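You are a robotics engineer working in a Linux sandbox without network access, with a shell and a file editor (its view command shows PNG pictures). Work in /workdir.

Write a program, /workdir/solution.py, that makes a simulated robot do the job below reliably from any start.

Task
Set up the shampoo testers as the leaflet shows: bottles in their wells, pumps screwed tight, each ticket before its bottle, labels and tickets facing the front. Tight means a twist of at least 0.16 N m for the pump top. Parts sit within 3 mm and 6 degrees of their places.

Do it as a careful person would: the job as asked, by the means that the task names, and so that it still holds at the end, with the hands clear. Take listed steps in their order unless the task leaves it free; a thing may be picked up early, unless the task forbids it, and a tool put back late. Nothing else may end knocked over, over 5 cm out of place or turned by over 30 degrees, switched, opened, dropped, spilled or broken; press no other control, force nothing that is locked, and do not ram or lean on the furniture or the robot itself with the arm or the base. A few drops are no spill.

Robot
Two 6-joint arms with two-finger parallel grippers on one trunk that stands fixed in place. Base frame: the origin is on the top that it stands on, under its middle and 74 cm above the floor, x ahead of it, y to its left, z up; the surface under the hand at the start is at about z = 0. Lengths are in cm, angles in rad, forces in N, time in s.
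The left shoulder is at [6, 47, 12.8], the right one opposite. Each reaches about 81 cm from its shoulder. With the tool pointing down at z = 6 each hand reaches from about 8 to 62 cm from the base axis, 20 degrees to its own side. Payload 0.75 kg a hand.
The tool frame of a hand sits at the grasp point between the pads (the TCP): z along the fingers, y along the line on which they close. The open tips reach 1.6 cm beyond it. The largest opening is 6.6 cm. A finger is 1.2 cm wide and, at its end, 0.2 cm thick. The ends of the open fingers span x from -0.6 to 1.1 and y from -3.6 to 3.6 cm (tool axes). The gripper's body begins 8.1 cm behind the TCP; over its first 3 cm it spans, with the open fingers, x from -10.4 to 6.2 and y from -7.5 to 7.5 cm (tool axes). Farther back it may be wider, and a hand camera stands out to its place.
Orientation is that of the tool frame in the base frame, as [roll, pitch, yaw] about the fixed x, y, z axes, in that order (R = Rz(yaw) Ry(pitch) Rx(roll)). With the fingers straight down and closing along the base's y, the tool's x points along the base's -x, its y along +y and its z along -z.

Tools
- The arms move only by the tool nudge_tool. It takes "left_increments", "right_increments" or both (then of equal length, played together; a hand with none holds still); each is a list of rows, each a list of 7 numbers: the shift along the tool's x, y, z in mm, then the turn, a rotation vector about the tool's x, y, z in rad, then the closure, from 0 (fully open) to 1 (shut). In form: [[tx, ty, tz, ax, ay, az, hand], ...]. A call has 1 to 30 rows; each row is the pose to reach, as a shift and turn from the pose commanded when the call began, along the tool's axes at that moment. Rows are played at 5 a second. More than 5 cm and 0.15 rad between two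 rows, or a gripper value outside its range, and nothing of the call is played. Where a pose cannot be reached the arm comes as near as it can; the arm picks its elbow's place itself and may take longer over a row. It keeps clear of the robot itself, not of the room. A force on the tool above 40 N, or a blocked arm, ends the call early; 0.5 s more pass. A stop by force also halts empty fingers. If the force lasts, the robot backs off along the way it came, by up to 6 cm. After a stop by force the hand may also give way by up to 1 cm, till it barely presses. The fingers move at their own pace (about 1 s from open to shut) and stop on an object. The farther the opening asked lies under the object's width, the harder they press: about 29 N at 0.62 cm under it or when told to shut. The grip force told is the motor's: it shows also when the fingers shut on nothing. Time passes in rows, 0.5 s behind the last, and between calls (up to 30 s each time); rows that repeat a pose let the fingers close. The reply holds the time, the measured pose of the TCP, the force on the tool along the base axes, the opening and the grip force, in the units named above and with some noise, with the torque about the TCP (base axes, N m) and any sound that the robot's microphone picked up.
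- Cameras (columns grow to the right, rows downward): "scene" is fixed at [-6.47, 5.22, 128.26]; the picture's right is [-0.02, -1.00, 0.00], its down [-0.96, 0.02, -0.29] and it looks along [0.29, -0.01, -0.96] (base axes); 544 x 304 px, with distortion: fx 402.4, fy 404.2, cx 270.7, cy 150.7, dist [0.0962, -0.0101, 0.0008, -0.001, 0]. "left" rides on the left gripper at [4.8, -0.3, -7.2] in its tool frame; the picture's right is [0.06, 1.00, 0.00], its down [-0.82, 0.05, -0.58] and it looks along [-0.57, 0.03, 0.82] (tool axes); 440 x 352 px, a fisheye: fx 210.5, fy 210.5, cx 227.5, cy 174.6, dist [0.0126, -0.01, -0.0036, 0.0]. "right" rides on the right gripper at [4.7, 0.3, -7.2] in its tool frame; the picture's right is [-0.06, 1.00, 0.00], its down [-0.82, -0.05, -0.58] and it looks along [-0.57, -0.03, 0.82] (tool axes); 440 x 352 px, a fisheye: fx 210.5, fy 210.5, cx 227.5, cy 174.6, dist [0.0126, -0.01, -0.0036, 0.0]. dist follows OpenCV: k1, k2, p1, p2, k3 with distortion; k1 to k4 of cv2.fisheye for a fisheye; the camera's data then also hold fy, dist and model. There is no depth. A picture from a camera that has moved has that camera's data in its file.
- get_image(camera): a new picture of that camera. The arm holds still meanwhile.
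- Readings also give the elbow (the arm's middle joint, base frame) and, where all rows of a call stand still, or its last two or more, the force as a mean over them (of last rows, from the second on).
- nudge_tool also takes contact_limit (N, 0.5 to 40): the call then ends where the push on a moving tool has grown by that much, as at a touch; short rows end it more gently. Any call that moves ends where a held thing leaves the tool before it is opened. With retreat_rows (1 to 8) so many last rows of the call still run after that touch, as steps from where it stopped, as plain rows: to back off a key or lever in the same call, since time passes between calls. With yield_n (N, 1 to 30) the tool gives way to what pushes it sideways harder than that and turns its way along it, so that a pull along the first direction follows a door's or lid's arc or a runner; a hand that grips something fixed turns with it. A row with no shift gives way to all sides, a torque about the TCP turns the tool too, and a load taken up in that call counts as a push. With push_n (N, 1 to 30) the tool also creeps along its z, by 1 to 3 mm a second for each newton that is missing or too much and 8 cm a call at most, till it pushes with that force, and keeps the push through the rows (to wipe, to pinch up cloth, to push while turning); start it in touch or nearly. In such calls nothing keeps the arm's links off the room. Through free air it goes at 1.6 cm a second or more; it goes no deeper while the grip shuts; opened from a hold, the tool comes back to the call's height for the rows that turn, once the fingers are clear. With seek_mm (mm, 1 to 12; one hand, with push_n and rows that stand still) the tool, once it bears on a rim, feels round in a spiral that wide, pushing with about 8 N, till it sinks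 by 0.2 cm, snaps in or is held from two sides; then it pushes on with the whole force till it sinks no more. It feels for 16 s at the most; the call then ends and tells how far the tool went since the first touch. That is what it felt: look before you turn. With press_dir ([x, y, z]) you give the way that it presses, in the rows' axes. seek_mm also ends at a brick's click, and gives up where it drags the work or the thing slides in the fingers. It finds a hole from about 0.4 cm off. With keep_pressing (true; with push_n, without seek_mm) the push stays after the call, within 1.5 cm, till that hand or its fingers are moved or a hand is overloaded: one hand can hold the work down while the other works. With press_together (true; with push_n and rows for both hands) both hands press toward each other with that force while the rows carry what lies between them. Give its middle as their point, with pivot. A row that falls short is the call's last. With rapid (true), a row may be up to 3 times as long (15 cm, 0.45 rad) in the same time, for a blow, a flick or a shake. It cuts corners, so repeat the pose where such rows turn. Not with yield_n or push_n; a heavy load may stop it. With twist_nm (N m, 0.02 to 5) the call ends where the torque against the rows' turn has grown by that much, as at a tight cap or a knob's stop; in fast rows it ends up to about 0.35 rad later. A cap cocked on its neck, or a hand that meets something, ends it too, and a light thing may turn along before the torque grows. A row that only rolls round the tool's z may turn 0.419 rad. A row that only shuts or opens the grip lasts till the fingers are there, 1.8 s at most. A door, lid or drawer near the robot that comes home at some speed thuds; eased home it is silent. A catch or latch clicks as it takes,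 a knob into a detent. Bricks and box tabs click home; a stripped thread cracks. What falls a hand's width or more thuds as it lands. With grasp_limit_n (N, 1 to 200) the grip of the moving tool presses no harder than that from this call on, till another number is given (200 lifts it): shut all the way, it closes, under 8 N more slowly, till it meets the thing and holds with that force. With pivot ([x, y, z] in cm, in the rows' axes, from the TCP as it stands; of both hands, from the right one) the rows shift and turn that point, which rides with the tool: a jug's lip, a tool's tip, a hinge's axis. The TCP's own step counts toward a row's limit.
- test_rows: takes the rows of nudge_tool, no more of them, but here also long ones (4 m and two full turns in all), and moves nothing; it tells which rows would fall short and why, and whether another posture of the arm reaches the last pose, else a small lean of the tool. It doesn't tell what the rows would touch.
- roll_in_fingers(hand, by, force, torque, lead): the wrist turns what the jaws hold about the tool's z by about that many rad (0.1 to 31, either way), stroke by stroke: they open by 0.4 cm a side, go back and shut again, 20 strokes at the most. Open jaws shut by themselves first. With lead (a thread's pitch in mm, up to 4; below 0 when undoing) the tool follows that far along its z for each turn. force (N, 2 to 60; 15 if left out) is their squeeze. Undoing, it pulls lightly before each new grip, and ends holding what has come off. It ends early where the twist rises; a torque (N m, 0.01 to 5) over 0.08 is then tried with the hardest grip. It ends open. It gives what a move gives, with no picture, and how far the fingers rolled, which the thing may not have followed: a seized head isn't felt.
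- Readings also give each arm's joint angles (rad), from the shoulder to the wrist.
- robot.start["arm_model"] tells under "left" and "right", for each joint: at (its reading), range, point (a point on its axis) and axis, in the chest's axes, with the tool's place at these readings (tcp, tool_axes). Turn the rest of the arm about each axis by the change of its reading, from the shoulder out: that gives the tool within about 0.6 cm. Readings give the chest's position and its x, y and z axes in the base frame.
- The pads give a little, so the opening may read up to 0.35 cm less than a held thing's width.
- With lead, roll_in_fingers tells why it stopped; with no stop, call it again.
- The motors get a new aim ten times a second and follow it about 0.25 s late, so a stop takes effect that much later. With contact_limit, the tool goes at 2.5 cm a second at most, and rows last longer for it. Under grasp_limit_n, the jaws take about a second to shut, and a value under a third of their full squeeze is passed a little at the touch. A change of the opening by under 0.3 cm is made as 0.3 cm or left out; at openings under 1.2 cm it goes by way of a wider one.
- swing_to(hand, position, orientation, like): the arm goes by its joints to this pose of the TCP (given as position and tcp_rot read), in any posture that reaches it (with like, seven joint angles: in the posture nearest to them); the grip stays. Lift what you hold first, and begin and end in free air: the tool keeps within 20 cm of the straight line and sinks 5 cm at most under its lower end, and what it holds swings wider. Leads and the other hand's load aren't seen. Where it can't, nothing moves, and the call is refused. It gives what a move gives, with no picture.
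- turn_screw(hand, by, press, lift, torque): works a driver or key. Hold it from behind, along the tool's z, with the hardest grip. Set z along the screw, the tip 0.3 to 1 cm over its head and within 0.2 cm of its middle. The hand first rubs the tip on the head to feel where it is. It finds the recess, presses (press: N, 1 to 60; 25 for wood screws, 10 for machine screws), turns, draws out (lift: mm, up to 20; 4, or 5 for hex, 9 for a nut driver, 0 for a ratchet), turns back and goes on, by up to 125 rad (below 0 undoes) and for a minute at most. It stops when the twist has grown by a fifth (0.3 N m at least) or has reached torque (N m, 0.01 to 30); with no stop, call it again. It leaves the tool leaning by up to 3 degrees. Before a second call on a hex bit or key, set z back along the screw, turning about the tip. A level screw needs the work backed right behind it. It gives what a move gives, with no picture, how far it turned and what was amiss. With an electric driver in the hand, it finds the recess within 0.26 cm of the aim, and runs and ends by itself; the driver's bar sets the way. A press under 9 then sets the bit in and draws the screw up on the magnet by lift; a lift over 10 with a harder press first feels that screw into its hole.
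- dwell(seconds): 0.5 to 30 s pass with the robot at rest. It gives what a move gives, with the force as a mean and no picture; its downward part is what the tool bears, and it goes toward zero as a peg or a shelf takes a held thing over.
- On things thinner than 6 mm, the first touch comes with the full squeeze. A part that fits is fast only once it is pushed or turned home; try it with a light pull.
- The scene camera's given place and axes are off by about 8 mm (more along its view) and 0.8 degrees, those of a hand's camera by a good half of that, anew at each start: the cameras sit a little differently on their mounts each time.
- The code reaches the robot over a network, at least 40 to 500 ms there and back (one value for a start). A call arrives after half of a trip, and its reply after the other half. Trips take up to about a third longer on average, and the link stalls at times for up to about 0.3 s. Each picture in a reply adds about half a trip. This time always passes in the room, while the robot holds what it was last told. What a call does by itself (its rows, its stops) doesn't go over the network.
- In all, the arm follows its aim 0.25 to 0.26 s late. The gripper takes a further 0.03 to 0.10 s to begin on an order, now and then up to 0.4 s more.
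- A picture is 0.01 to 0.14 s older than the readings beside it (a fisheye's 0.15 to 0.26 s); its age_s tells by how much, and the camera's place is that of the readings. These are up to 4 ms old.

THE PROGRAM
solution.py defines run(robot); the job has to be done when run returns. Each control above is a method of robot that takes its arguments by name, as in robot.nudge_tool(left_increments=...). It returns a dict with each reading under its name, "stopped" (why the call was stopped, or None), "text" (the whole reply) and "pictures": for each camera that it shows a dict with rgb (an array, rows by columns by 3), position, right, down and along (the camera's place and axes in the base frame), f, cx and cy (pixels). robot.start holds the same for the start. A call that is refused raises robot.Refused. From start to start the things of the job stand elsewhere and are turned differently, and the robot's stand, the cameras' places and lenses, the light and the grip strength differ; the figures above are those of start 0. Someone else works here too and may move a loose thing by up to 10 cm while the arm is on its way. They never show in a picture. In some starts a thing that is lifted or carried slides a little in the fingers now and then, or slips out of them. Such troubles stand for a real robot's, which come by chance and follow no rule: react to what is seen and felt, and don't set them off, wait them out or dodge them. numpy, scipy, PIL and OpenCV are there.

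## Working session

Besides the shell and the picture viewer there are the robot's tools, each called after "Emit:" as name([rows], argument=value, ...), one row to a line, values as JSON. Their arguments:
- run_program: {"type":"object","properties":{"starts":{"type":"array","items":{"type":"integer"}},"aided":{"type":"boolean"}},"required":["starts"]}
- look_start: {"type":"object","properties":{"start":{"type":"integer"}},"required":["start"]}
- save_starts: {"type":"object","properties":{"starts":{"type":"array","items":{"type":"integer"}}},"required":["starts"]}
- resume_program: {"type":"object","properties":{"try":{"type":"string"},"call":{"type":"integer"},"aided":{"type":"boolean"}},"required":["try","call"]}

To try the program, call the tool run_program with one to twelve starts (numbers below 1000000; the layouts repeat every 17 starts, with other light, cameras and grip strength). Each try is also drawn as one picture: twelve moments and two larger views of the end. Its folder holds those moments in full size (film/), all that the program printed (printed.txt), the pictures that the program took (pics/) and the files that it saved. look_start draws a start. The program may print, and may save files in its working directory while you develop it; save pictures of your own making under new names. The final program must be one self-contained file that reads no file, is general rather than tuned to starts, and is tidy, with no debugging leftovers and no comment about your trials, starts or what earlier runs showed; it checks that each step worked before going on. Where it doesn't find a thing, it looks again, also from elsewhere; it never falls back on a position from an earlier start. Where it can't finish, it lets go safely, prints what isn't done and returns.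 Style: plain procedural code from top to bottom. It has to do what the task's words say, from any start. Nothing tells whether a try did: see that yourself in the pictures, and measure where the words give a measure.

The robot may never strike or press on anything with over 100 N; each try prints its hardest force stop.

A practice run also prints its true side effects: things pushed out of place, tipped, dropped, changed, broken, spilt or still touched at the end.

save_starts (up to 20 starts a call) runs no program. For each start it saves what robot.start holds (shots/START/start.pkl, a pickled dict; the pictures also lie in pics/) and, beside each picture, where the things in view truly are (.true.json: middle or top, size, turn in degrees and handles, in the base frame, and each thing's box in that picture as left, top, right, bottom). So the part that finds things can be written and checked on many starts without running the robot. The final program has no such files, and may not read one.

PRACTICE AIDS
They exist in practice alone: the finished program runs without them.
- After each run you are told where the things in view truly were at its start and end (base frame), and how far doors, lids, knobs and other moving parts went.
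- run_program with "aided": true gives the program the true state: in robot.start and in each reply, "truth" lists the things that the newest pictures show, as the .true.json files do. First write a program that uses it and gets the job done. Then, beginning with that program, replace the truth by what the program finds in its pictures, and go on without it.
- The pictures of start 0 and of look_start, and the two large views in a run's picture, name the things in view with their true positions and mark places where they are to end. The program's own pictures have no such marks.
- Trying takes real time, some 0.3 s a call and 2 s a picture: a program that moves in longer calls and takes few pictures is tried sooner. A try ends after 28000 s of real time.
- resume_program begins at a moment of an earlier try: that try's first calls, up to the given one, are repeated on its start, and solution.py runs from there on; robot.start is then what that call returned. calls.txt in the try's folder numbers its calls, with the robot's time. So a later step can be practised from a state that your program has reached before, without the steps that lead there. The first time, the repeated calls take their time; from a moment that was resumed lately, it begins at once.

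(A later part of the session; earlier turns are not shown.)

```bash
cd /workdir && wc -l src/*.py && ls runs | tail -12
```

```text
   92 src/a_geo.py
  146 src/b_shapes.py
   82 src/c_arm.py
  158 src/d_belief.py
  265 src/e_match.py
  180 src/f_room.py
  170 src/g_move.py
  191 src/h_plan.py
  146 src/i_find.py
  193 src/j_things.py
  223 src/k_look.py
  206 src/l_handle.py
  146 src/m_screw.py
   80 src/z_run.py
 2278 total
039_start43
039_start44
039_start45
039_start46
039_start47
039_start48
039_start49
039_start50
040_start46
041_start46
042_start46
043_start46
```

```bash
cd /workdir && cat src/a_geo.py src/b_shapes.py src/c_arm.py
```

```text
from itertools import islice, permutations, product, takewhile

import cv2
import numpy as np
from scipy.spatial.transform import Rotation

inv = np.linalg.inv
norm = np.linalg.norm
rad = np.radians


# ---------------------------------------------------------------- poses

def rx(a):
    c, s = np.cos(a), np.sin(a)
    return np.array([[1, 0, 0], [0, c, -s], [0, s, c]])


def ry(a):
    c, s = np.cos(a), np.sin(a)
    return np.array([[c, 0, s], [0, 1, 0], [-s, 0, c]])


def rz(a):
    c, s = np.cos(a), np.sin(a)
    return np.array([[c, -s, 0], [s, c, 0], [0, 0, 1]])


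def pose(R=np.eye(3), p=(0, 0, 0)):
    T = np.eye(4)
    T[:3, :3], T[:3, 3] = R, p
    return T


def shift(x=0, y=0, z=0):
    return pose(p=(x, y, z))


def flat_pose(x, y, yaw, z=0):
    return pose(rz(yaw), (x, y, z))


def apply(T, points):
    return np.asarray(points, float) @ T[:3, :3].T + T[:3, 3]


def turn(vector):
    return cv2.Rodrigues(np.asarray(vector, float))[0]


def turn_of(R):
    return Rotation.from_matrix(R[:3, :3]).as_rotvec()


def yaw_of(T):
    return np.arctan2(T[1, 0], T[0, 0])


def wrap(a):
    return (a + np.pi) % (2 * np.pi) - np.pi


def unit(v):
    return v / (norm(v, axis=-1, keepdims=True) + 1e-12)


def step_pose(v):
    """The pose for six numbers: a shift and a rotation vector."""
    return pose(turn(v[3:]), v[:3])


def pose_step(T):
    return np.r_[T[:3, 3], turn_of(T)]


def adjoint(T):
    """Turns a small step in the frame T into one in the base frame."""
    A = np.zeros((6, 6))
    A[:3, :3] = A[3:, 3:] = T[:3, :3]
    A[:3, 3:] = np.cross(T[:3, 3], T[:3, :3].T).T
    return A


def between(A, B, s):
    return pose(A[:3, :3] @ turn(s * turn_of(A[:3, :3].T @ B[:3, :3])),
                A[:3, 3] + s * (B[:3, 3] - A[:3, 3]))


def apart(A, B):
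    """Distance and angle between two poses."""
    cos = (np.trace(A[:3, :3].T @ B[:3, :3]) - 1) / 2
    return norm(A[:3, 3] - B[:3, 3]), np.arccos(np.clip(cos, -1, 1))


# ---------------------------------------------------------------- shapes (cm)
# A shape is a set of convex solids and of outlines marked on their faces. Each edge carries
# the change of colour that is met on crossing it inwards. The front of a thing is its -y.

LIGHTER = np.ones(3) / 3
DARKER = -LIGHTER
WHITER = LIGHTER + [1, 0, -1]
HUES = {'fig': np.array([.4, -1, .6]), 'olive': np.array([-.2, 1, -.8]),
        'almond': np.array([.8, 0, -.8])}

STAND_TOP, WELL_PITCH, WELL_Y, SLOT_Y = 3.4, 9.5, 1.75, -4.65
WELL_FLOOR, SLOT_FLOOR = 0.8, 1.6
BOTTLE_TOP, TICKET_TOP, COLLAR_RADIUS, TUBE_TIP = 10.6, 5.2, 1.58, -8.2
REST_PITCH, REST_FLOOR = 7.5, 0.5


def ring(hx, hy, r, z, x=0, y=0, n=6):
    """Corners of a level rectangle of these half sizes, rounded with the radius r."""
    angle = (np.arange(4)[:, None] + (np.arange(n) + .5) / n).ravel() * np.pi / 2
    sx, sy = np.repeat([1, -1, -1, 1], n), np.repeat([1, 1, -1, -1], n)
    return np.c_[x + sx * (hx - r) + r * np.cos(angle), y + sy * (hy - r) + r * np.sin(angle),
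                 np.full(4 * n, z)]


def circle(r, z, x=0, y=0):
    return ring(r, r, r, z, x, y)


def rectangle(hx, hy, z, x=0, y=0):
    return ring(hx, hy, 0, z, x, y, 1)


def edge_samples(a, b, face1, face2, inward, contrast, marked, spacing):
    length = norm(b - a, axis=1)
    count = np.maximum(1, np.round(length / spacing)).astype(int)
    i = np.repeat(np.arange(len(a)), count)
    along = (np.arange(len(i)) - (np.cumsum(count) - count)[i] + .5) / count[i]
    return dict(point=a[i] + (b - a)[i] * along[:, None], tangent=unit(b - a)[i],
                face1=face1[i], face2=face2[i], inward=inward[i], length=(length / count)[i],
                contrast=np.tile(contrast, (len(i), 1)), marked=np.full(len(i), marked))


def solid(rings, contrast, T=np.eye(4), spacing=0.3):
    """A convex solid through a stack of rings."""
    def rows(*arrays):
        return np.concatenate([a.reshape(-1, 3) for a in arrays])

    V = apply(T, np.array(rings))
    W = np.roll(V, -1, 1)
    sides = unit(np.cross(W[1:] - V[:-1], V[1:] - W[:-1]))
    cap = np.tile(T[:3, 2], (1, V.shape[1], 1))
    faces = np.concatenate([-cap, sides, cap])
    face1, face2 = rows(faces[:-1], np.roll(sides, 1, 1)), rows(faces[1:], sides)
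    normals = rows(sides, -T[:3, 2], T[:3, 2])
    corners = rows(np.array(rings))
    low, high = corners.min(0), corners.max(0)
    rounding = (high[:2].sum() - corners[:, :2].sum(1).max()) / (2 - np.sqrt(2))
    return dict(edges=edge_samples(rows(V, V[:-1]), rows(W, V[1:]), face1, face2,
                                   -unit(face1 + face2), contrast, False, spacing),
                planes=np.c_[normals, (rows(V) @ normals.T).max(0)],
                box=(T @ shift(*(low + high) / 2), (high - low) / 2, rounding))


def block(hx, hy, bottom, top, contrast, x=0, y=0, spacing=0.4):
    return solid([rectangle(hx, hy, z, x, y) for z in (bottom, top)], contrast, spacing=spacing)


def marking(outline, contrast, T=np.eye(4), spacing=0.3):
    """An outline on a face, such as the rim of a hole or of a label."""
    V = apply(T, outline)
    W = np.roll(V, -1, 0)
    face = np.tile(T[:3, 2], (len(V), 1))
    return dict(edges=edge_samples(V, W, face, face, unit(np.cross(face, W - V)), contrast,
                                   True, spacing))


def rim(r, z, inward):
    """The end of a round part, which shows wherever the part's side does."""
    V = circle(r, z)
    W = np.roll(V, -1, 0)
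    face = unit((V + W) * [1, 1, 0])
    return dict(edges=edge_samples(V, W, face, face, np.tile([0, 0, inward], (len(V), 1)), LIGHTER,
                                   True, .3))


def shape(parts):
    out = {key: np.concatenate([p['edges'][key] for p in parts]) for key in parts[0]['edges']}
    out['solids'] = [p['planes'] for p in parts if 'planes' in p]
    out['boxes'] = [p['box'] for p in parts if 'box' in p]
    out['middle'] = (out['point'].min(0) + out['point'].max(0)) / 2
    out['radius'] = norm(out['point'] - out['middle'], axis=1).max()
    return out


def front_face(y):
    return pose(rx(np.pi / 2), (0, y, 0))


LEAFLET_FACE = pose(rx(rad(62)), (0, -9.65, 0))


def make_shapes():
    places = (-1, 0, 1)
    shapes = {
        'stand': shape(
            [block(14.5, 6.2, 0, STAND_TOP, DARKER)]
            + [marking(rectangle(2.36, 2.36, STAND_TOP, k * WELL_PITCH, WELL_Y), DARKER)
               for k in places]
            + [marking(rectangle(3.16, .24, STAND_TOP, k * WELL_PITCH, SLOT_Y), DARKER)
               for k in places]),
        'rest': shape([block(12, 1.97, 0, 2.2, HUES['almond'])]),
        'holder': shape(
            [block(4, 11.4, 0, .4, WHITER), block(2.2, 11.4, 9.4, 9.8, WHITER)]
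            + [block(2.2, .2, .4, 9.4, WHITER, y=y) for y in (-11.2, 11.2)]
            + [marking(circle(.6, 9.8, y=k * 7.55), DARKER) for k in places]),
        'leaflet': shape([solid([rectangle(21, 15, z, y=15) for z in (-.2, 0)], WHITER,
                                LEAFLET_FACE, spacing=1)])}
    shapes['leaflet']['boxes'] += [(shift(0, 2.7, 6), np.array([21, 7, 6]), 0)]
    axis = [solid([circle(.13, TUBE_TIP), circle(.22, -8.05), circle(.22, -1.9)], WHITER),
            solid([circle(.22, -2.05), circle(.36, -1.89), circle(.48, -1.6), circle(.48, .05)], WHITER),
            solid([circle(COLLAR_RADIUS, 0), circle(COLLAR_RADIUS, 1.8), circle(1.48, 1.9)], WHITER),
            solid([circle(1.15, 2.24), circle(1.15, 3.13), circle(.95, 3.3)], WHITER)]
    nozzle = [solid([ring(.33, .33, .15, z, n=3) for z in (1, 2.9)], WHITER,
                    pose(rx(np.pi / 2), (0, 0, 2.9)))]
    details = [marking(circle(1.15, 0), DARKER, pose(rx(np.pi))), rim(COLLAR_RADIUS, 0, 1),
               rim(1.56, 1.86, -1), rim(1.15, 2.24, 1)]
    shapes.update({'pump': shape(axis + nozzle + details), 'pump axis': shape(axis),
                   'nozzle': shape(nozzle)})
    for name, hue in HUES.items():
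        bottle = [solid([ring(2.1, 2.1, 1, 0), ring(2.21, 2.21, 1.1, .25),
                         ring(2.21, 2.21, 1.1, 8.5), ring(2.11, 2.11, 1, 8.75),
                         ring(1.24, 1.24, 1.19, 9.65)], hue),
                  solid([circle(1.05, 9.4), circle(1.05, BOTTLE_TOP)], hue),
                  marking(circle(.78, BOTTLE_TOP), DARKER),
                  marking(rectangle(1.43, 2.71, 0, y=5.81), -hue, front_face(-2.22))]
        ticket = [block(3, .15, 0, TICKET_TOP, hue, spacing=.2),
                  *[marking([[x, -.15, TICKET_TOP], [x, .15, TICKET_TOP]], LIGHTER) for x in (-3, 3)],
                  marking(rectangle(2.35, 1.03, 0, y=3.48), -hue, front_face(-.16))]
        shapes[name + ' bottle'], shapes[name + ' body'] = shape(bottle), shape(bottle[:-1])
        shapes[name + ' ticket'], shapes[name + ' card'] = shape(ticket), shape(ticket[:-1])
    return shapes


SHAPES = make_shapes()


# ---------------------------------------------------------------- the arms' geometry
# Joints: waist, shoulder, elbow, forearm roll, wrist pitch, wrist roll. The left arm mirrors
# the right one. Only postures with the elbow up and a positive wrist pitch are used.

MIRROR = {'left': -1, 'right': 1}
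OTHER = {'left': 'right', 'right': 'left'}
SHOULDER = {'left': np.array([6, 47, 12.8]), 'right': np.array([6, -47, 12.8])}
UPPER_ARM, FOREARM, WRIST_TO_TCP, ELBOW_KINK = 30.594, 30.0, 19.98, 0.1974
JOINT_LOW = np.array([-1.0, -1.35, 0.38, -2.75, 0.22, -2.8])
JOINT_HIGH = np.array([2.2, 1.15, 2.9, 2.75, 2.1, 2.8])
FULL_OPENING = 6.6
DOWN = ry(np.pi)

# A finger from tip to root: z, half width along x, thickness along y.
FINGER = np.array([[1.6, .55, .25], [-1, 1.35, 1.3], [-4.3, 2.7, 2.45], [-5.6, 2.7, 2.6],
                   [-8, 2, 2.6]])
# Spheres (x, y, z, radius) that fill a finger, and the rest of the hand.
FINGER_SPHERES = np.array([[s * x, y, z, r] for s in (-1, 1) for x, y, z, r in [
    (.4, .12, 1.45, .17), (.48, .25, .85, .28), (.55, .42, .15, .42), (.68, .62, -.8, .62),
    (.95, .85, -2, .85), (1.3, 1.15, -3.5, 1.12), (1.5, 1.35, -5.2, 1.28), (.9, 1.4, -7, 1.3)]])
HAND_SPHERES = np.array(
    [[x, y, -9.1, 1.5] for x in (-.8, .8) for y in np.linspace(-6.3, 6.3, 7)]
    + [[5.2, 0, -7.7, 1.3], [3.3, 0, -8.7, .8], [-1, 0, -11.5, 3.5], [-6, 0, -12.5, 2],
       [-10.4, 0, -11.7, 3.3], [0, 0, -15.5, 4.8], [0, 0, -20, 5.2]])


def links(side, q):
    """The tool's pose, the joints' axes and a point on each axis."""
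    m = MIRROR[side]
    waist = rz(m * q[0])
    elbow = SHOULDER[side] + UPPER_ARM * waist @ ry(q[1] + ELBOW_KINK)[:, 2]
    forearm = waist @ ry(q[1] + q[2])
    wrist = elbow + FOREARM * forearm[:, 2]
    rolled = forearm @ rz(m * q[3])
    R = rolled @ ry(q[4]) @ rz(m * q[5])
    axes = np.array([[0, 0, m], waist[:, 1], waist[:, 1], m * forearm[:, 2], rolled[:, 1],
                     m * R[:, 2]])
    points = np.array([SHOULDER[side], SHOULDER[side], elbow, wrist, wrist, wrist])
    return pose(R, wrist + WRIST_TO_TCP * R[:, 2]), axes, points


def forward(side, q):
    return links(side, q)[0]


def inverse(side, T):
    """The joint angles for a pose of the tool; not-a-number where it is out of reach."""
    m = MIRROR[side]
    wrist = T[:3, 3] - WRIST_TO_TCP * T[:3, 2] - SHOULDER[side]
    cos = (wrist @ wrist - UPPER_ARM ** 2 - FOREARM ** 2) / (2 * UPPER_ARM * FOREARM)
    if abs(cos) > 1:
        return np.full(6, np.nan)
    bend, waist = np.arccos(cos), np.arctan2(wrist[1], wrist[0])
    lean = (np.arctan2(np.hypot(wrist[0], wrist[1]), wrist[2])
            - np.arctan2(FOREARM * np.sin(bend), UPPER_ARM + FOREARM * cos))
    M = (rz(waist) @ ry(lean + bend)).T @ T[:3, :3]
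    return np.array([m * waist, lean - ELBOW_KINK, bend + ELBOW_KINK,
                     m * np.arctan2(M[1, 2], M[0, 2]), np.arccos(np.clip(M[2, 2], -1, 1)),
                     m * np.arctan2(M[2, 1], -M[2, 0])])


def joint_room(q):
    """How far the nearest joint is from the end of its range; below 0 if out of reach."""
    return -1 if np.isnan(q[0]) else np.minimum(q - JOINT_LOW, JOINT_HIGH - q).min()


def hand_spheres(T, opening):
    """Spheres that fill the fingers and the rest of the hand, in this order."""
    finger = FINGER_SPHERES + [0, opening / 2, 0, 0]
    hand = np.concatenate([finger, finger * [1, -1, 1, 1], HAND_SPHERES])
    hand[:, :3] = apply(T, hand[:, :3])
    return hand


def arm_spheres(side, q, opening):
    T, _, points = links(side, q)
    along = np.arange(5)[:, None] / 5
    arm = np.concatenate([points[k] + along * (points[k + 1] - points[k]) for k in (2, 1)])
    radii = [6.5, 5, 3.5, 3.5, 4, 7, 4, 4, 4, 4.5]
    return np.concatenate([hand_spheres(T, opening), np.column_stack([arm, radii])])
```

```bash
cd /workdir && cat src/d_belief.py src/e_match.py
```

```text
# ---------------------------------------------------------------- what the robot believes
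# Hands, cameras and things form a tree of poses, kept up to date by one Kalman filter. It also
# learns how far the joints' readings and the cameras' mounts are off.

nodes = {}
belief = {}
FIXED = 1e-4


def spread(shift_cm, turn_deg):
    """A covariance from standard deviations, given as one value or one for each axis."""
    return np.diag(np.r_[np.ones(3) * shift_cm, np.ones(3) * rad(turn_deg)] ** 2)


def loose_on_top(name_or_pose, shift_cm, turn_deg):
    """The covariance, in its own frame, of a thing that may slide and turn on a level top."""
    T = place(name_or_pose) if isinstance(name_or_pose, str) else name_or_pose
    A = adjoint(pose(T[:3, :3].T))
    return A @ spread((shift_cm, shift_cm, FIXED), (FIXED, FIXED, turn_deg)) @ A.T


def add_node(name, T, covariance, parent=None, kind=None):
    if name not in nodes:
        first = len(belief['P'])
        belief['P'] = np.pad(belief['P'], (0, 6))
        nodes[name] = dict(slot=slice(first, first + 6))
    node, P = nodes[name], belief['P']
    node.update(T=T, parent=parent, kind=kind)
    P[node['slot']], P[:, node['slot']] = 0, 0
    P[node['slot'], node['slot']] = covariance


def forget(name):
    if name in nodes:
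        nodes[name]['kind'] = None


def things():
    return [name for name, node in nodes.items() if node['kind']]


def true_joints(side):
    node = nodes[side + ' arm']
    return node['read'] + node['offsets']


def place(name):
    """The pose in the base frame."""
    if name is None:
        return np.eye(4)
    node = nodes[name]
    if 'offsets' in node:
        return forward(node['side'], true_joints(node['side']))
    return place(node['parent']) @ node['T']


def relative(name, to):
    return inv(place(to)) @ place(name)


def sensitivity(name):
    """How the pose in the base frame follows each number of the filter."""
    if name is None:
        return np.zeros((6, len(belief['P'])))
    node = nodes[name]
    S = sensitivity(node['parent'])
    if 'offsets' in node:
        _, axes, points = links(node['side'], true_joints(node['side']))
        S[:, node['slot']] = np.c_[np.cross(points, axes), axes].T
    else:
        S[:, node['slot']] = adjoint(place(name))
    return S


def relative_sensitivity(name, to):
    return inv(adjoint(place(name))) @ (sensitivity(name) - sensitivity(to))


def uncertainty(name, to=None):
    B = relative_sensitivity(name, to)
    return B @ belief['P'] @ B.T + 1e-12 * np.eye(6)


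def loosen(name, covariance):
    slot = nodes[name]['slot']
    belief['P'][slot, slot] += covariance


def attach(name, parent, covariance):
    """From now on the thing moves with this parent."""
    node, F = nodes[name], np.eye(len(belief['P']))
    F[node['slot']] = relative_sensitivity(name, parent)
    node.update(T=relative(name, parent), parent=parent)
    belief['P'] = F @ belief['P'] @ F.T
    loosen(name, covariance)


def accept(name, to, T, covariance):
    """Takes in a better pose T of one node in the frame of another, with its covariance."""
    B, before = relative_sensitivity(name, to), uncertainty(name, to)
    gain = belief['P'] @ B.T @ inv(before)
    for _ in range(3):
        change = gain @ pose_step(inv(relative(name, to)) @ T)
        for node in nodes.values():
            if 'offsets' in node:
                node['offsets'] = node['offsets'] + change[node['slot']]
            else:
                node['T'] = node['T'] @ step_pose(change[node['slot']])
    P = belief['P'] - gain @ (before - covariance) @ gain.T
    belief['P'] = (P + P.T) / 2


HAND_PLAY = spread(0.05, 0.12)


def reading(reply, side):
    R = Rotation.from_euler('xyz', reply[side + '_tcp_rot']).as_matrix()
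    return pose(R, reply[side + '_position'])


def take_readings(reply):
    """Notes where the hands are now; a hand's own small play is new after a longer move."""
    belief['reply'] = reply
    for side in MIRROR:
        arm, hand, P = nodes[side + ' arm'], nodes[side], belief['P']
        before = place(side)
        joints = inverse(side, reading(reply, side))
        if np.isnan(joints[0]):
            joints = np.delete(reply[side + '_joint angles'], 2)
        arm.update(read=joints, opening=reply[side + '_opening'])
        distance, angle = apart(before, place(side))
        keep = 0.95 * np.exp(-distance / 8 - angle / 0.4)
        hand['T'] = step_pose(keep * pose_step(hand['T']))
        P[hand['slot']] *= keep
        P[:, hand['slot']] *= keep
        loosen(side, (1 - keep ** 2) * HAND_PLAY)


def camera_pose(picture):
    axes = np.array([picture['right'], picture['down'], picture['along']]).T
    return pose(Rotation.from_matrix(axes).as_matrix(), picture['position'])


def begin_belief(start):
    nodes.clear()
    belief.update(P=np.zeros((0, 0)), clutter=[], failed=[], screwed={}, tight=set(),
                  random=np.random.default_rng(0))
    add_node('scene camera', camera_pose(start['pictures']['scene']), spread((.8, .8, 1.5), .8))
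    for side in MIRROR:
        add_node(side + ' arm', None, np.diag(rad([.8, .5, .6, 2.2, 1.8, 2.6]) ** 2))
        nodes[side + ' arm'].update(side=side, offsets=np.zeros(6),
                                    read=np.delete(start[side + '_joint angles'], 2))
        add_node(side, np.eye(4), HAND_PLAY, side + ' arm')
        mount = inv(reading(start, side)) @ camera_pose(start['pictures'][side])
        add_node(side + ' camera', mount, spread((.3, .3, .7), .4), side)
    take_readings(start)


# ---------------------------------------------------------------- matching shapes to pictures

def project(view, X):
    """Pixels of points that are given in the camera's frame."""
    x, y, z, k = X[..., 0], X[..., 1], X[..., 2], view['dist']
    if view['model'] == 'fisheye':
        r = np.hypot(x, y) + 1e-9
        t = np.arctan2(r, z)
        s = np.minimum(t, 1.5) ** 2
        scale = t * (1 + s * (k[0] + s * (k[1] + s * (k[2] + s * k[3])))) / r
        u, v = x * scale, y * scale
    else:
        a, b = x / np.maximum(z, 1e-3), y / np.maximum(z, 1e-3)
        s = np.minimum(a * a + b * b, 2)
        scale = 1 + s * (k[0] + s * (k[1] + s * k[4]))
        u = a * scale + 2 * k[2] * a * b + k[3] * (s + 2 * a * a)
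        v = b * scale + k[2] * (s + 2 * b * b) + 2 * k[3] * a * b
    uv = np.stack([view['cx'] + view['f'] * u, view['cy'] + view['fy'] * v], -1)
    return np.clip(uv, -2000, 2000).astype(np.float32)


def pixels(view, points):
    return project(view, apply(inv(view['pose']), points))


def sample(image, uv, how=cv2.INTER_LINEAR):
    if uv.ndim == 2:
        return sample(image, uv[None], how)[0]
    return cv2.remap(image, uv.astype(np.float32), None, how)


def free_pixels(view, camera):
    """Marks the pixels that show neither the lens's rim nor the robot."""
    mask = np.ones(view['rgb'].shape[:2], np.uint8)
    if view['model'] == 'fisheye':
        rows, columns = np.indices(mask.shape)
        mask[np.hypot(columns - view['cx'], rows - view['cy']) > 1.08 * view['f']] = 0
    for side in MIRROR:
        opening = nodes[side + ' arm']['opening']
        if side == camera:
            z = np.linspace(FINGER[0, 0], FINGER[-1, 0], 25)
            width, depth = (np.interp(-z, -FINGER[:, 0], FINGER[:, k]) for k in (1, 2))
            for sign in (-1, 1):
                corners = np.array([np.c_[s * width, sign * (opening / 2 + t * depth), z]
                                    for s in (-1, 1) for t in (0, 1)])
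                uv = pixels(view, apply(place(side), corners)).astype(np.int32)
                for k in range(len(z) - 1):
                    cv2.fillConvexPoly(mask, cv2.convexHull(uv[:, k:k + 2].reshape(-1, 2)), 0)
        else:
            for sphere in arm_spheres(side, true_joints(side), opening):
                X = apply(inv(view['pose']), sphere[:3])
                if X[2] > 3:
                    size = 1.15 * view['f'] * sphere[3] / norm(X)
                    cv2.circle(mask, tuple(project(view, X).astype(int)), int(size + 1), 0, -1)
    return cv2.erode(mask, np.ones((7, 7), np.uint8), borderValue=0)


TOP_SAMPLES = np.array([[x, y, 0] for x in range(4, 54) for y in range(-42, 42)])


def make_view(picture, camera):
    """A picture made ready for matching: the top's colour is scaled to (1, 1, 1)."""
    view = dict(picture, camera=camera, pose=place(camera + ' camera'), reply=belief['reply'])
    view['mask'] = free_pixels(view, camera)
    image = picture['rgb'].astype(np.float32)
    uv = pixels(view, TOP_SAMPLES)
    seen = sample(image, uv)[sample(view['mask'], uv, cv2.INTER_NEAREST) > 0]
    if len(seen) < 100:
        seen = image[view['mask'] > 0]
    bright = seen[seen.mean(1) >= np.percentile(seen.mean(1), 30)] + 1
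    cast = np.median(bright / bright.mean(1, keepdims=True), 0)
    view['image'] = cv2.GaussianBlur(image / cast / np.median(bright.mean(1)), (0, 0), 0.7)
    soft = cv2.GaussianBlur(view['image'], (0, 0), 1.3)
    weight = (view['mask'] / 8 / (soft.mean(2) + .25))[..., None].astype(np.float32)
    view['slopes'] = [cv2.Sobel(soft, -1, *axis) * weight for axis in ((1, 0), (0, 1))]
    return view


def blocked(eye, points, kind, T):
    """Which lines of sight from the eye to the points pass through this thing."""
    form, back = SHAPES[kind], inv(T)
    eye, points = apply(back, eye), apply(back, points)
    rays = unit(points - eye)
    near = np.flatnonzero(norm(np.cross(form['middle'] - eye, rays), axis=1) < form['radius'])
    hit = np.zeros(len(points), bool)
    for planes in form['solids'] if len(near) else []:
        a = planes[:, :3] @ eye - planes[:, 3] + .02
        b = points[near] @ planes[:, :3].T - planes[:, 3] + .02
        t = a / np.where(a == b, 1e-9, a - b)
        enters = np.where((a > 0) & (b <= 0), t, 0).max(1)
        leaves = np.where((a <= 0) & (b > 0), t, 1).min(1)
        hit[near] |= (enters < leaves) & ~((a > 0) & (b > 0)).any(1)
    return hit


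def visible_edges(view, kind, T, others):
    """The samples of the thing's outline and markings that this view should show."""
    form, eye = SHAPES[kind], view['pose'][:3, 3]
    to_eye = apply(inv(T), eye) - form['point']
    sight = unit(to_eye)
    facing1, facing2 = (sight * form['face1']).sum(1), (sight * form['face2']).sum(1)
    grazing = np.minimum(norm(to_eye, axis=1) / 130, .2)
    i = np.flatnonzero(np.where(form['marked'], facing1 > grazing, facing1 * facing2 < 0))
    if len(i):
        i = i[sample(view['mask'], pixels(view, apply(T, form['point'][i])), cv2.INTER_NEAREST) > 0]
    outline = ~form['marked'][i, None]
    beside = form['point'][i] - outline * (.03 * form['inward'][i] + 40 * sight[i])
    i = i[~blocked(eye, apply(T, beside), kind, T)]
    for other in others:
        i = i[~blocked(eye, apply(T, form['point'][i]), *other)]
    return i


def edge_geometry(view, kind, T, i):
    """Pixels, inward normals, weights and Jacobians (for a step in the thing's frame)."""
    form, A = SHAPES[kind], inv(view['pose']) @ T
    points = form['point'][i]
    uv = project(view, apply(A, points))
    G = np.stack([project(view, apply(A, points + d)) - uv for d in np.eye(3) / 50], -1) * 50
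    tangent = np.einsum('nij,nj->ni', G, form['tangent'][i])
    weight = np.minimum(norm(tangent, axis=1) * form['length'][i], 4) / 4
    normal = unit(tangent)[:, ::-1] * [-1, 1]
    normal *= np.sign(np.einsum('ni,nij,nj->n', normal, G, form['inward'][i]))[:, None]
    pull = np.einsum('ni,nij->nj', normal, G)
    return uv, normal, weight, np.c_[pull, np.cross(points, pull)]


def edge_strength(slope, contrast, lenient):
    """The expected change of colour counts in full, any other by the share lenient."""
    expected = (slope * contrast).sum(-1)
    if not lenient:
        return expected
    tint = slope - slope.mean(-1, keepdims=True)
    return np.maximum(expected, lenient * (abs(slope.mean(-1)) + norm(tint, axis=-1)))


def find_edges(view, uv, normal, contrast, reach, lenient):
    """Offsets along the normals to the likeliest edges, and how clear those are (0 to 1)."""
    step = 0.5
    offsets = np.arange(-reach - 1, reach + 1.01, step)
    line = uv[:, None] + normal[:, None] * offsets[:, None]
    sideways = (normal[:, ::-1] * [-1, 1])[:, None]
    profile = sum(sample(view['image'], line + k * sideways) for k in (-1.5, 0, 1.5)) / 3
    slope = edge_strength((profile[:, 2:] - profile[:, :-2]) / (2 * step), contrast[:, None], lenient)
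    peak = ((slope[:, 1:-1] >= slope[:, :-2]) & (slope[:, 1:-1] > slope[:, 2:])
            & (sample(view['mask'], line[:, 2:-2], cv2.INTER_NEAREST) > 0))
    strength = peak * np.maximum(slope[:, 1:-1], 0) / (profile.mean(2)[:, 2:-2] + .25)
    offsets = offsets[2:-2]
    j = (strength / (strength + .06) * np.exp(-.8 * (offsets / reach) ** 2)).argmax(1)
    k = np.arange(len(j))
    a, b, c = slope[k, j], slope[k, j + 1], slope[k, j + 2]
    fraction = np.clip(.5 * (a - c) / np.minimum(a - 2 * b + c, -1e-9), -.5, .5)
    return offsets[j] + step * fraction, strength[k, j] ** 2 / (strength[k, j] ** 2 + .02 ** 2)


def edge_scores(views, kind, T, others, steps, lenient=0):
    """How well the edges fit for each of these steps away from the pose T."""
    form, total = SHAPES[kind], np.zeros(len(steps))
    turns = Rotation.from_rotvec(steps[:, 3:]).as_matrix()
    for view in views:
        i = visible_edges(view, kind, T, others)
        i = i[::1 + len(i) // 160]
        if len(i):
            _, normal, weight, _ = edge_geometry(view, kind, T, i)
            moved = form['point'][i] @ turns.transpose(0, 2, 1) + steps[:, None, :3]
            uv = project(view, apply(inv(view['pose']) @ T, moved))
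            slope = sum(sample(view['slopes'][k], uv) * np.float32(normal[:, k, None]) for k in (0, 1))
            response = edge_strength(slope, np.float32(form['contrast'][i]), lenient)
            total += response / (abs(response) + .04) @ weight
    return total


def search_widely(views, kind, T, covariance, others, tries, lenient):
    """The best of many steps drawn from the uncertainty, narrowed down round by round."""
    random = np.random.default_rng(0)
    values, vectors = np.linalg.eigh(covariance)
    root = vectors * np.sqrt(np.maximum(values, 0))
    best = np.zeros((1, 6))
    for scale in (1.2, .5, .25, .12, .06):
        draws = np.repeat(best, tries // len(best), 0)
        draws = np.r_[best, draws + scale * random.normal(size=draws.shape)]
        scores = edge_scores(views, kind, T, others, draws @ root.T, lenient)
        ranked = draws[np.argsort(.004 * abs(scores).max() * (draws ** 2).sum(1) - scores)]
        best = ranked[:1]
        for draw in ranked[:300]:
            if len(best) < 6 and norm(best - draw, axis=1).min() > .8:
                best = np.r_[best, [draw]]
        tries = max(tries // 2, 180)
    return best @ root.T


MATCH_FLOOR = spread(0.03, 0.15)


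def refine(views, kind, T, covariance, others, change, lenient):
    """Draws the edges to those in the pictures, beginning with this step away from T."""
    for reach in (4, 3, 2, 2):
        found, guess = [], T @ step_pose(change)
        for view in views:
            i = visible_edges(view, kind, guess, others)
            if len(i):
                uv, normal, weight, J = edge_geometry(view, kind, guess, i)
                found.append((J, weight) + find_edges(view, uv, normal, SHAPES[kind]['contrast'][i],
                                                      reach, lenient))
        if not found:
            return dict(quality=0, amount=0, merit=0)
        J, weight, offset, clear = (np.concatenate(column) for column in zip(*found))
        target = offset + J @ change
        for _ in range(4):
            w = weight * clear / (1 + ((target - J @ change) / (reach / 4)) ** 2)
            H = J.T @ (J * w[:, None])
            damp = np.eye(6) - H @ inv(H + inv(MATCH_FLOOR))
            after = inv(inv(covariance) + damp @ H)
            change = after @ damp @ (J.T @ (w * target))
    hits = (weight * clear) @ (abs(target - J @ change) < 1)
    return dict(T=T @ step_pose(change), covariance=(after + after.T) / 2,
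                quality=hits / weight.sum(), amount=weight.sum(),
                merit=hits / (weight.sum() + 15) - .003 * change @ inv(covariance) @ change)


def match(views, kind, T, covariance, others=(), lenient=0, candidates=1):
    """Fits a thing's pose to the views, given a guess and its covariance.

    Returns the pose, its covariance, the share of the edges that were found and their amount."""
    covariance = covariance + 1e-10 * np.eye(6)
    doubt, shown = 0, []
    for view in views:
        i = visible_edges(view, kind, T, others)
        if len(i) >= 8:
            J = edge_geometry(view, kind, T, i)[3]
            doubt = max(doubt, np.sqrt(np.einsum('ni,ij,nj->n', J, covariance, J).mean()))
            shown.append(view)
    changes = np.zeros((1, 6))
    if doubt > 1.5:
        tries = int(np.clip(200 * doubt, 400, 2400) * np.sqrt(candidates))
        changes = search_widely(shown, kind, T, covariance, others, tries, lenient)[:candidates]
    return max((refine(shown, kind, T, covariance, others, change, lenient) for change in changes),
               key=lambda fit: fit['merit'])


def surroundings(but=()):
    return [(nodes[name]['kind'], place(name)) for name in things() if name not in but]


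def track(view, name, least=0.5, slack=None):
    """Matches a known thing in a new view and learns from it if it is there. Returns the fit.

    If it fits poorly, it may have moved by as much as the covariance slack allows."""
    camera = view['camera'] + ' camera'
    view['pose'] = place(camera)
    kind, T, others = nodes[name]['kind'], place(name), surroundings([name])
    lenient = .6 * (nodes[name]['parent'] is not None or 'pump' in name)
    fit = match([view], kind, T, uncertainty(name, camera), others, lenient, 3)
    if slack is not None and fit['quality'] < .85 and fit['amount'] >= 12:
        moved = match([view], kind, T, uncertainty(name, camera) + slack, others, lenient, 6)
        if moved['merit'] > fit['merit'] + .08 and moved['quality'] > least:
            loosen(name, slack)
            fit = moved
    fit['good'] = fit['quality'] >= least and fit['amount'] >= 12
    if fit['good']:
        accept(name, camera, inv(view['pose']) @ fit['T'], fit['covariance'])
        view['pose'] = place(camera)
    return fit
```

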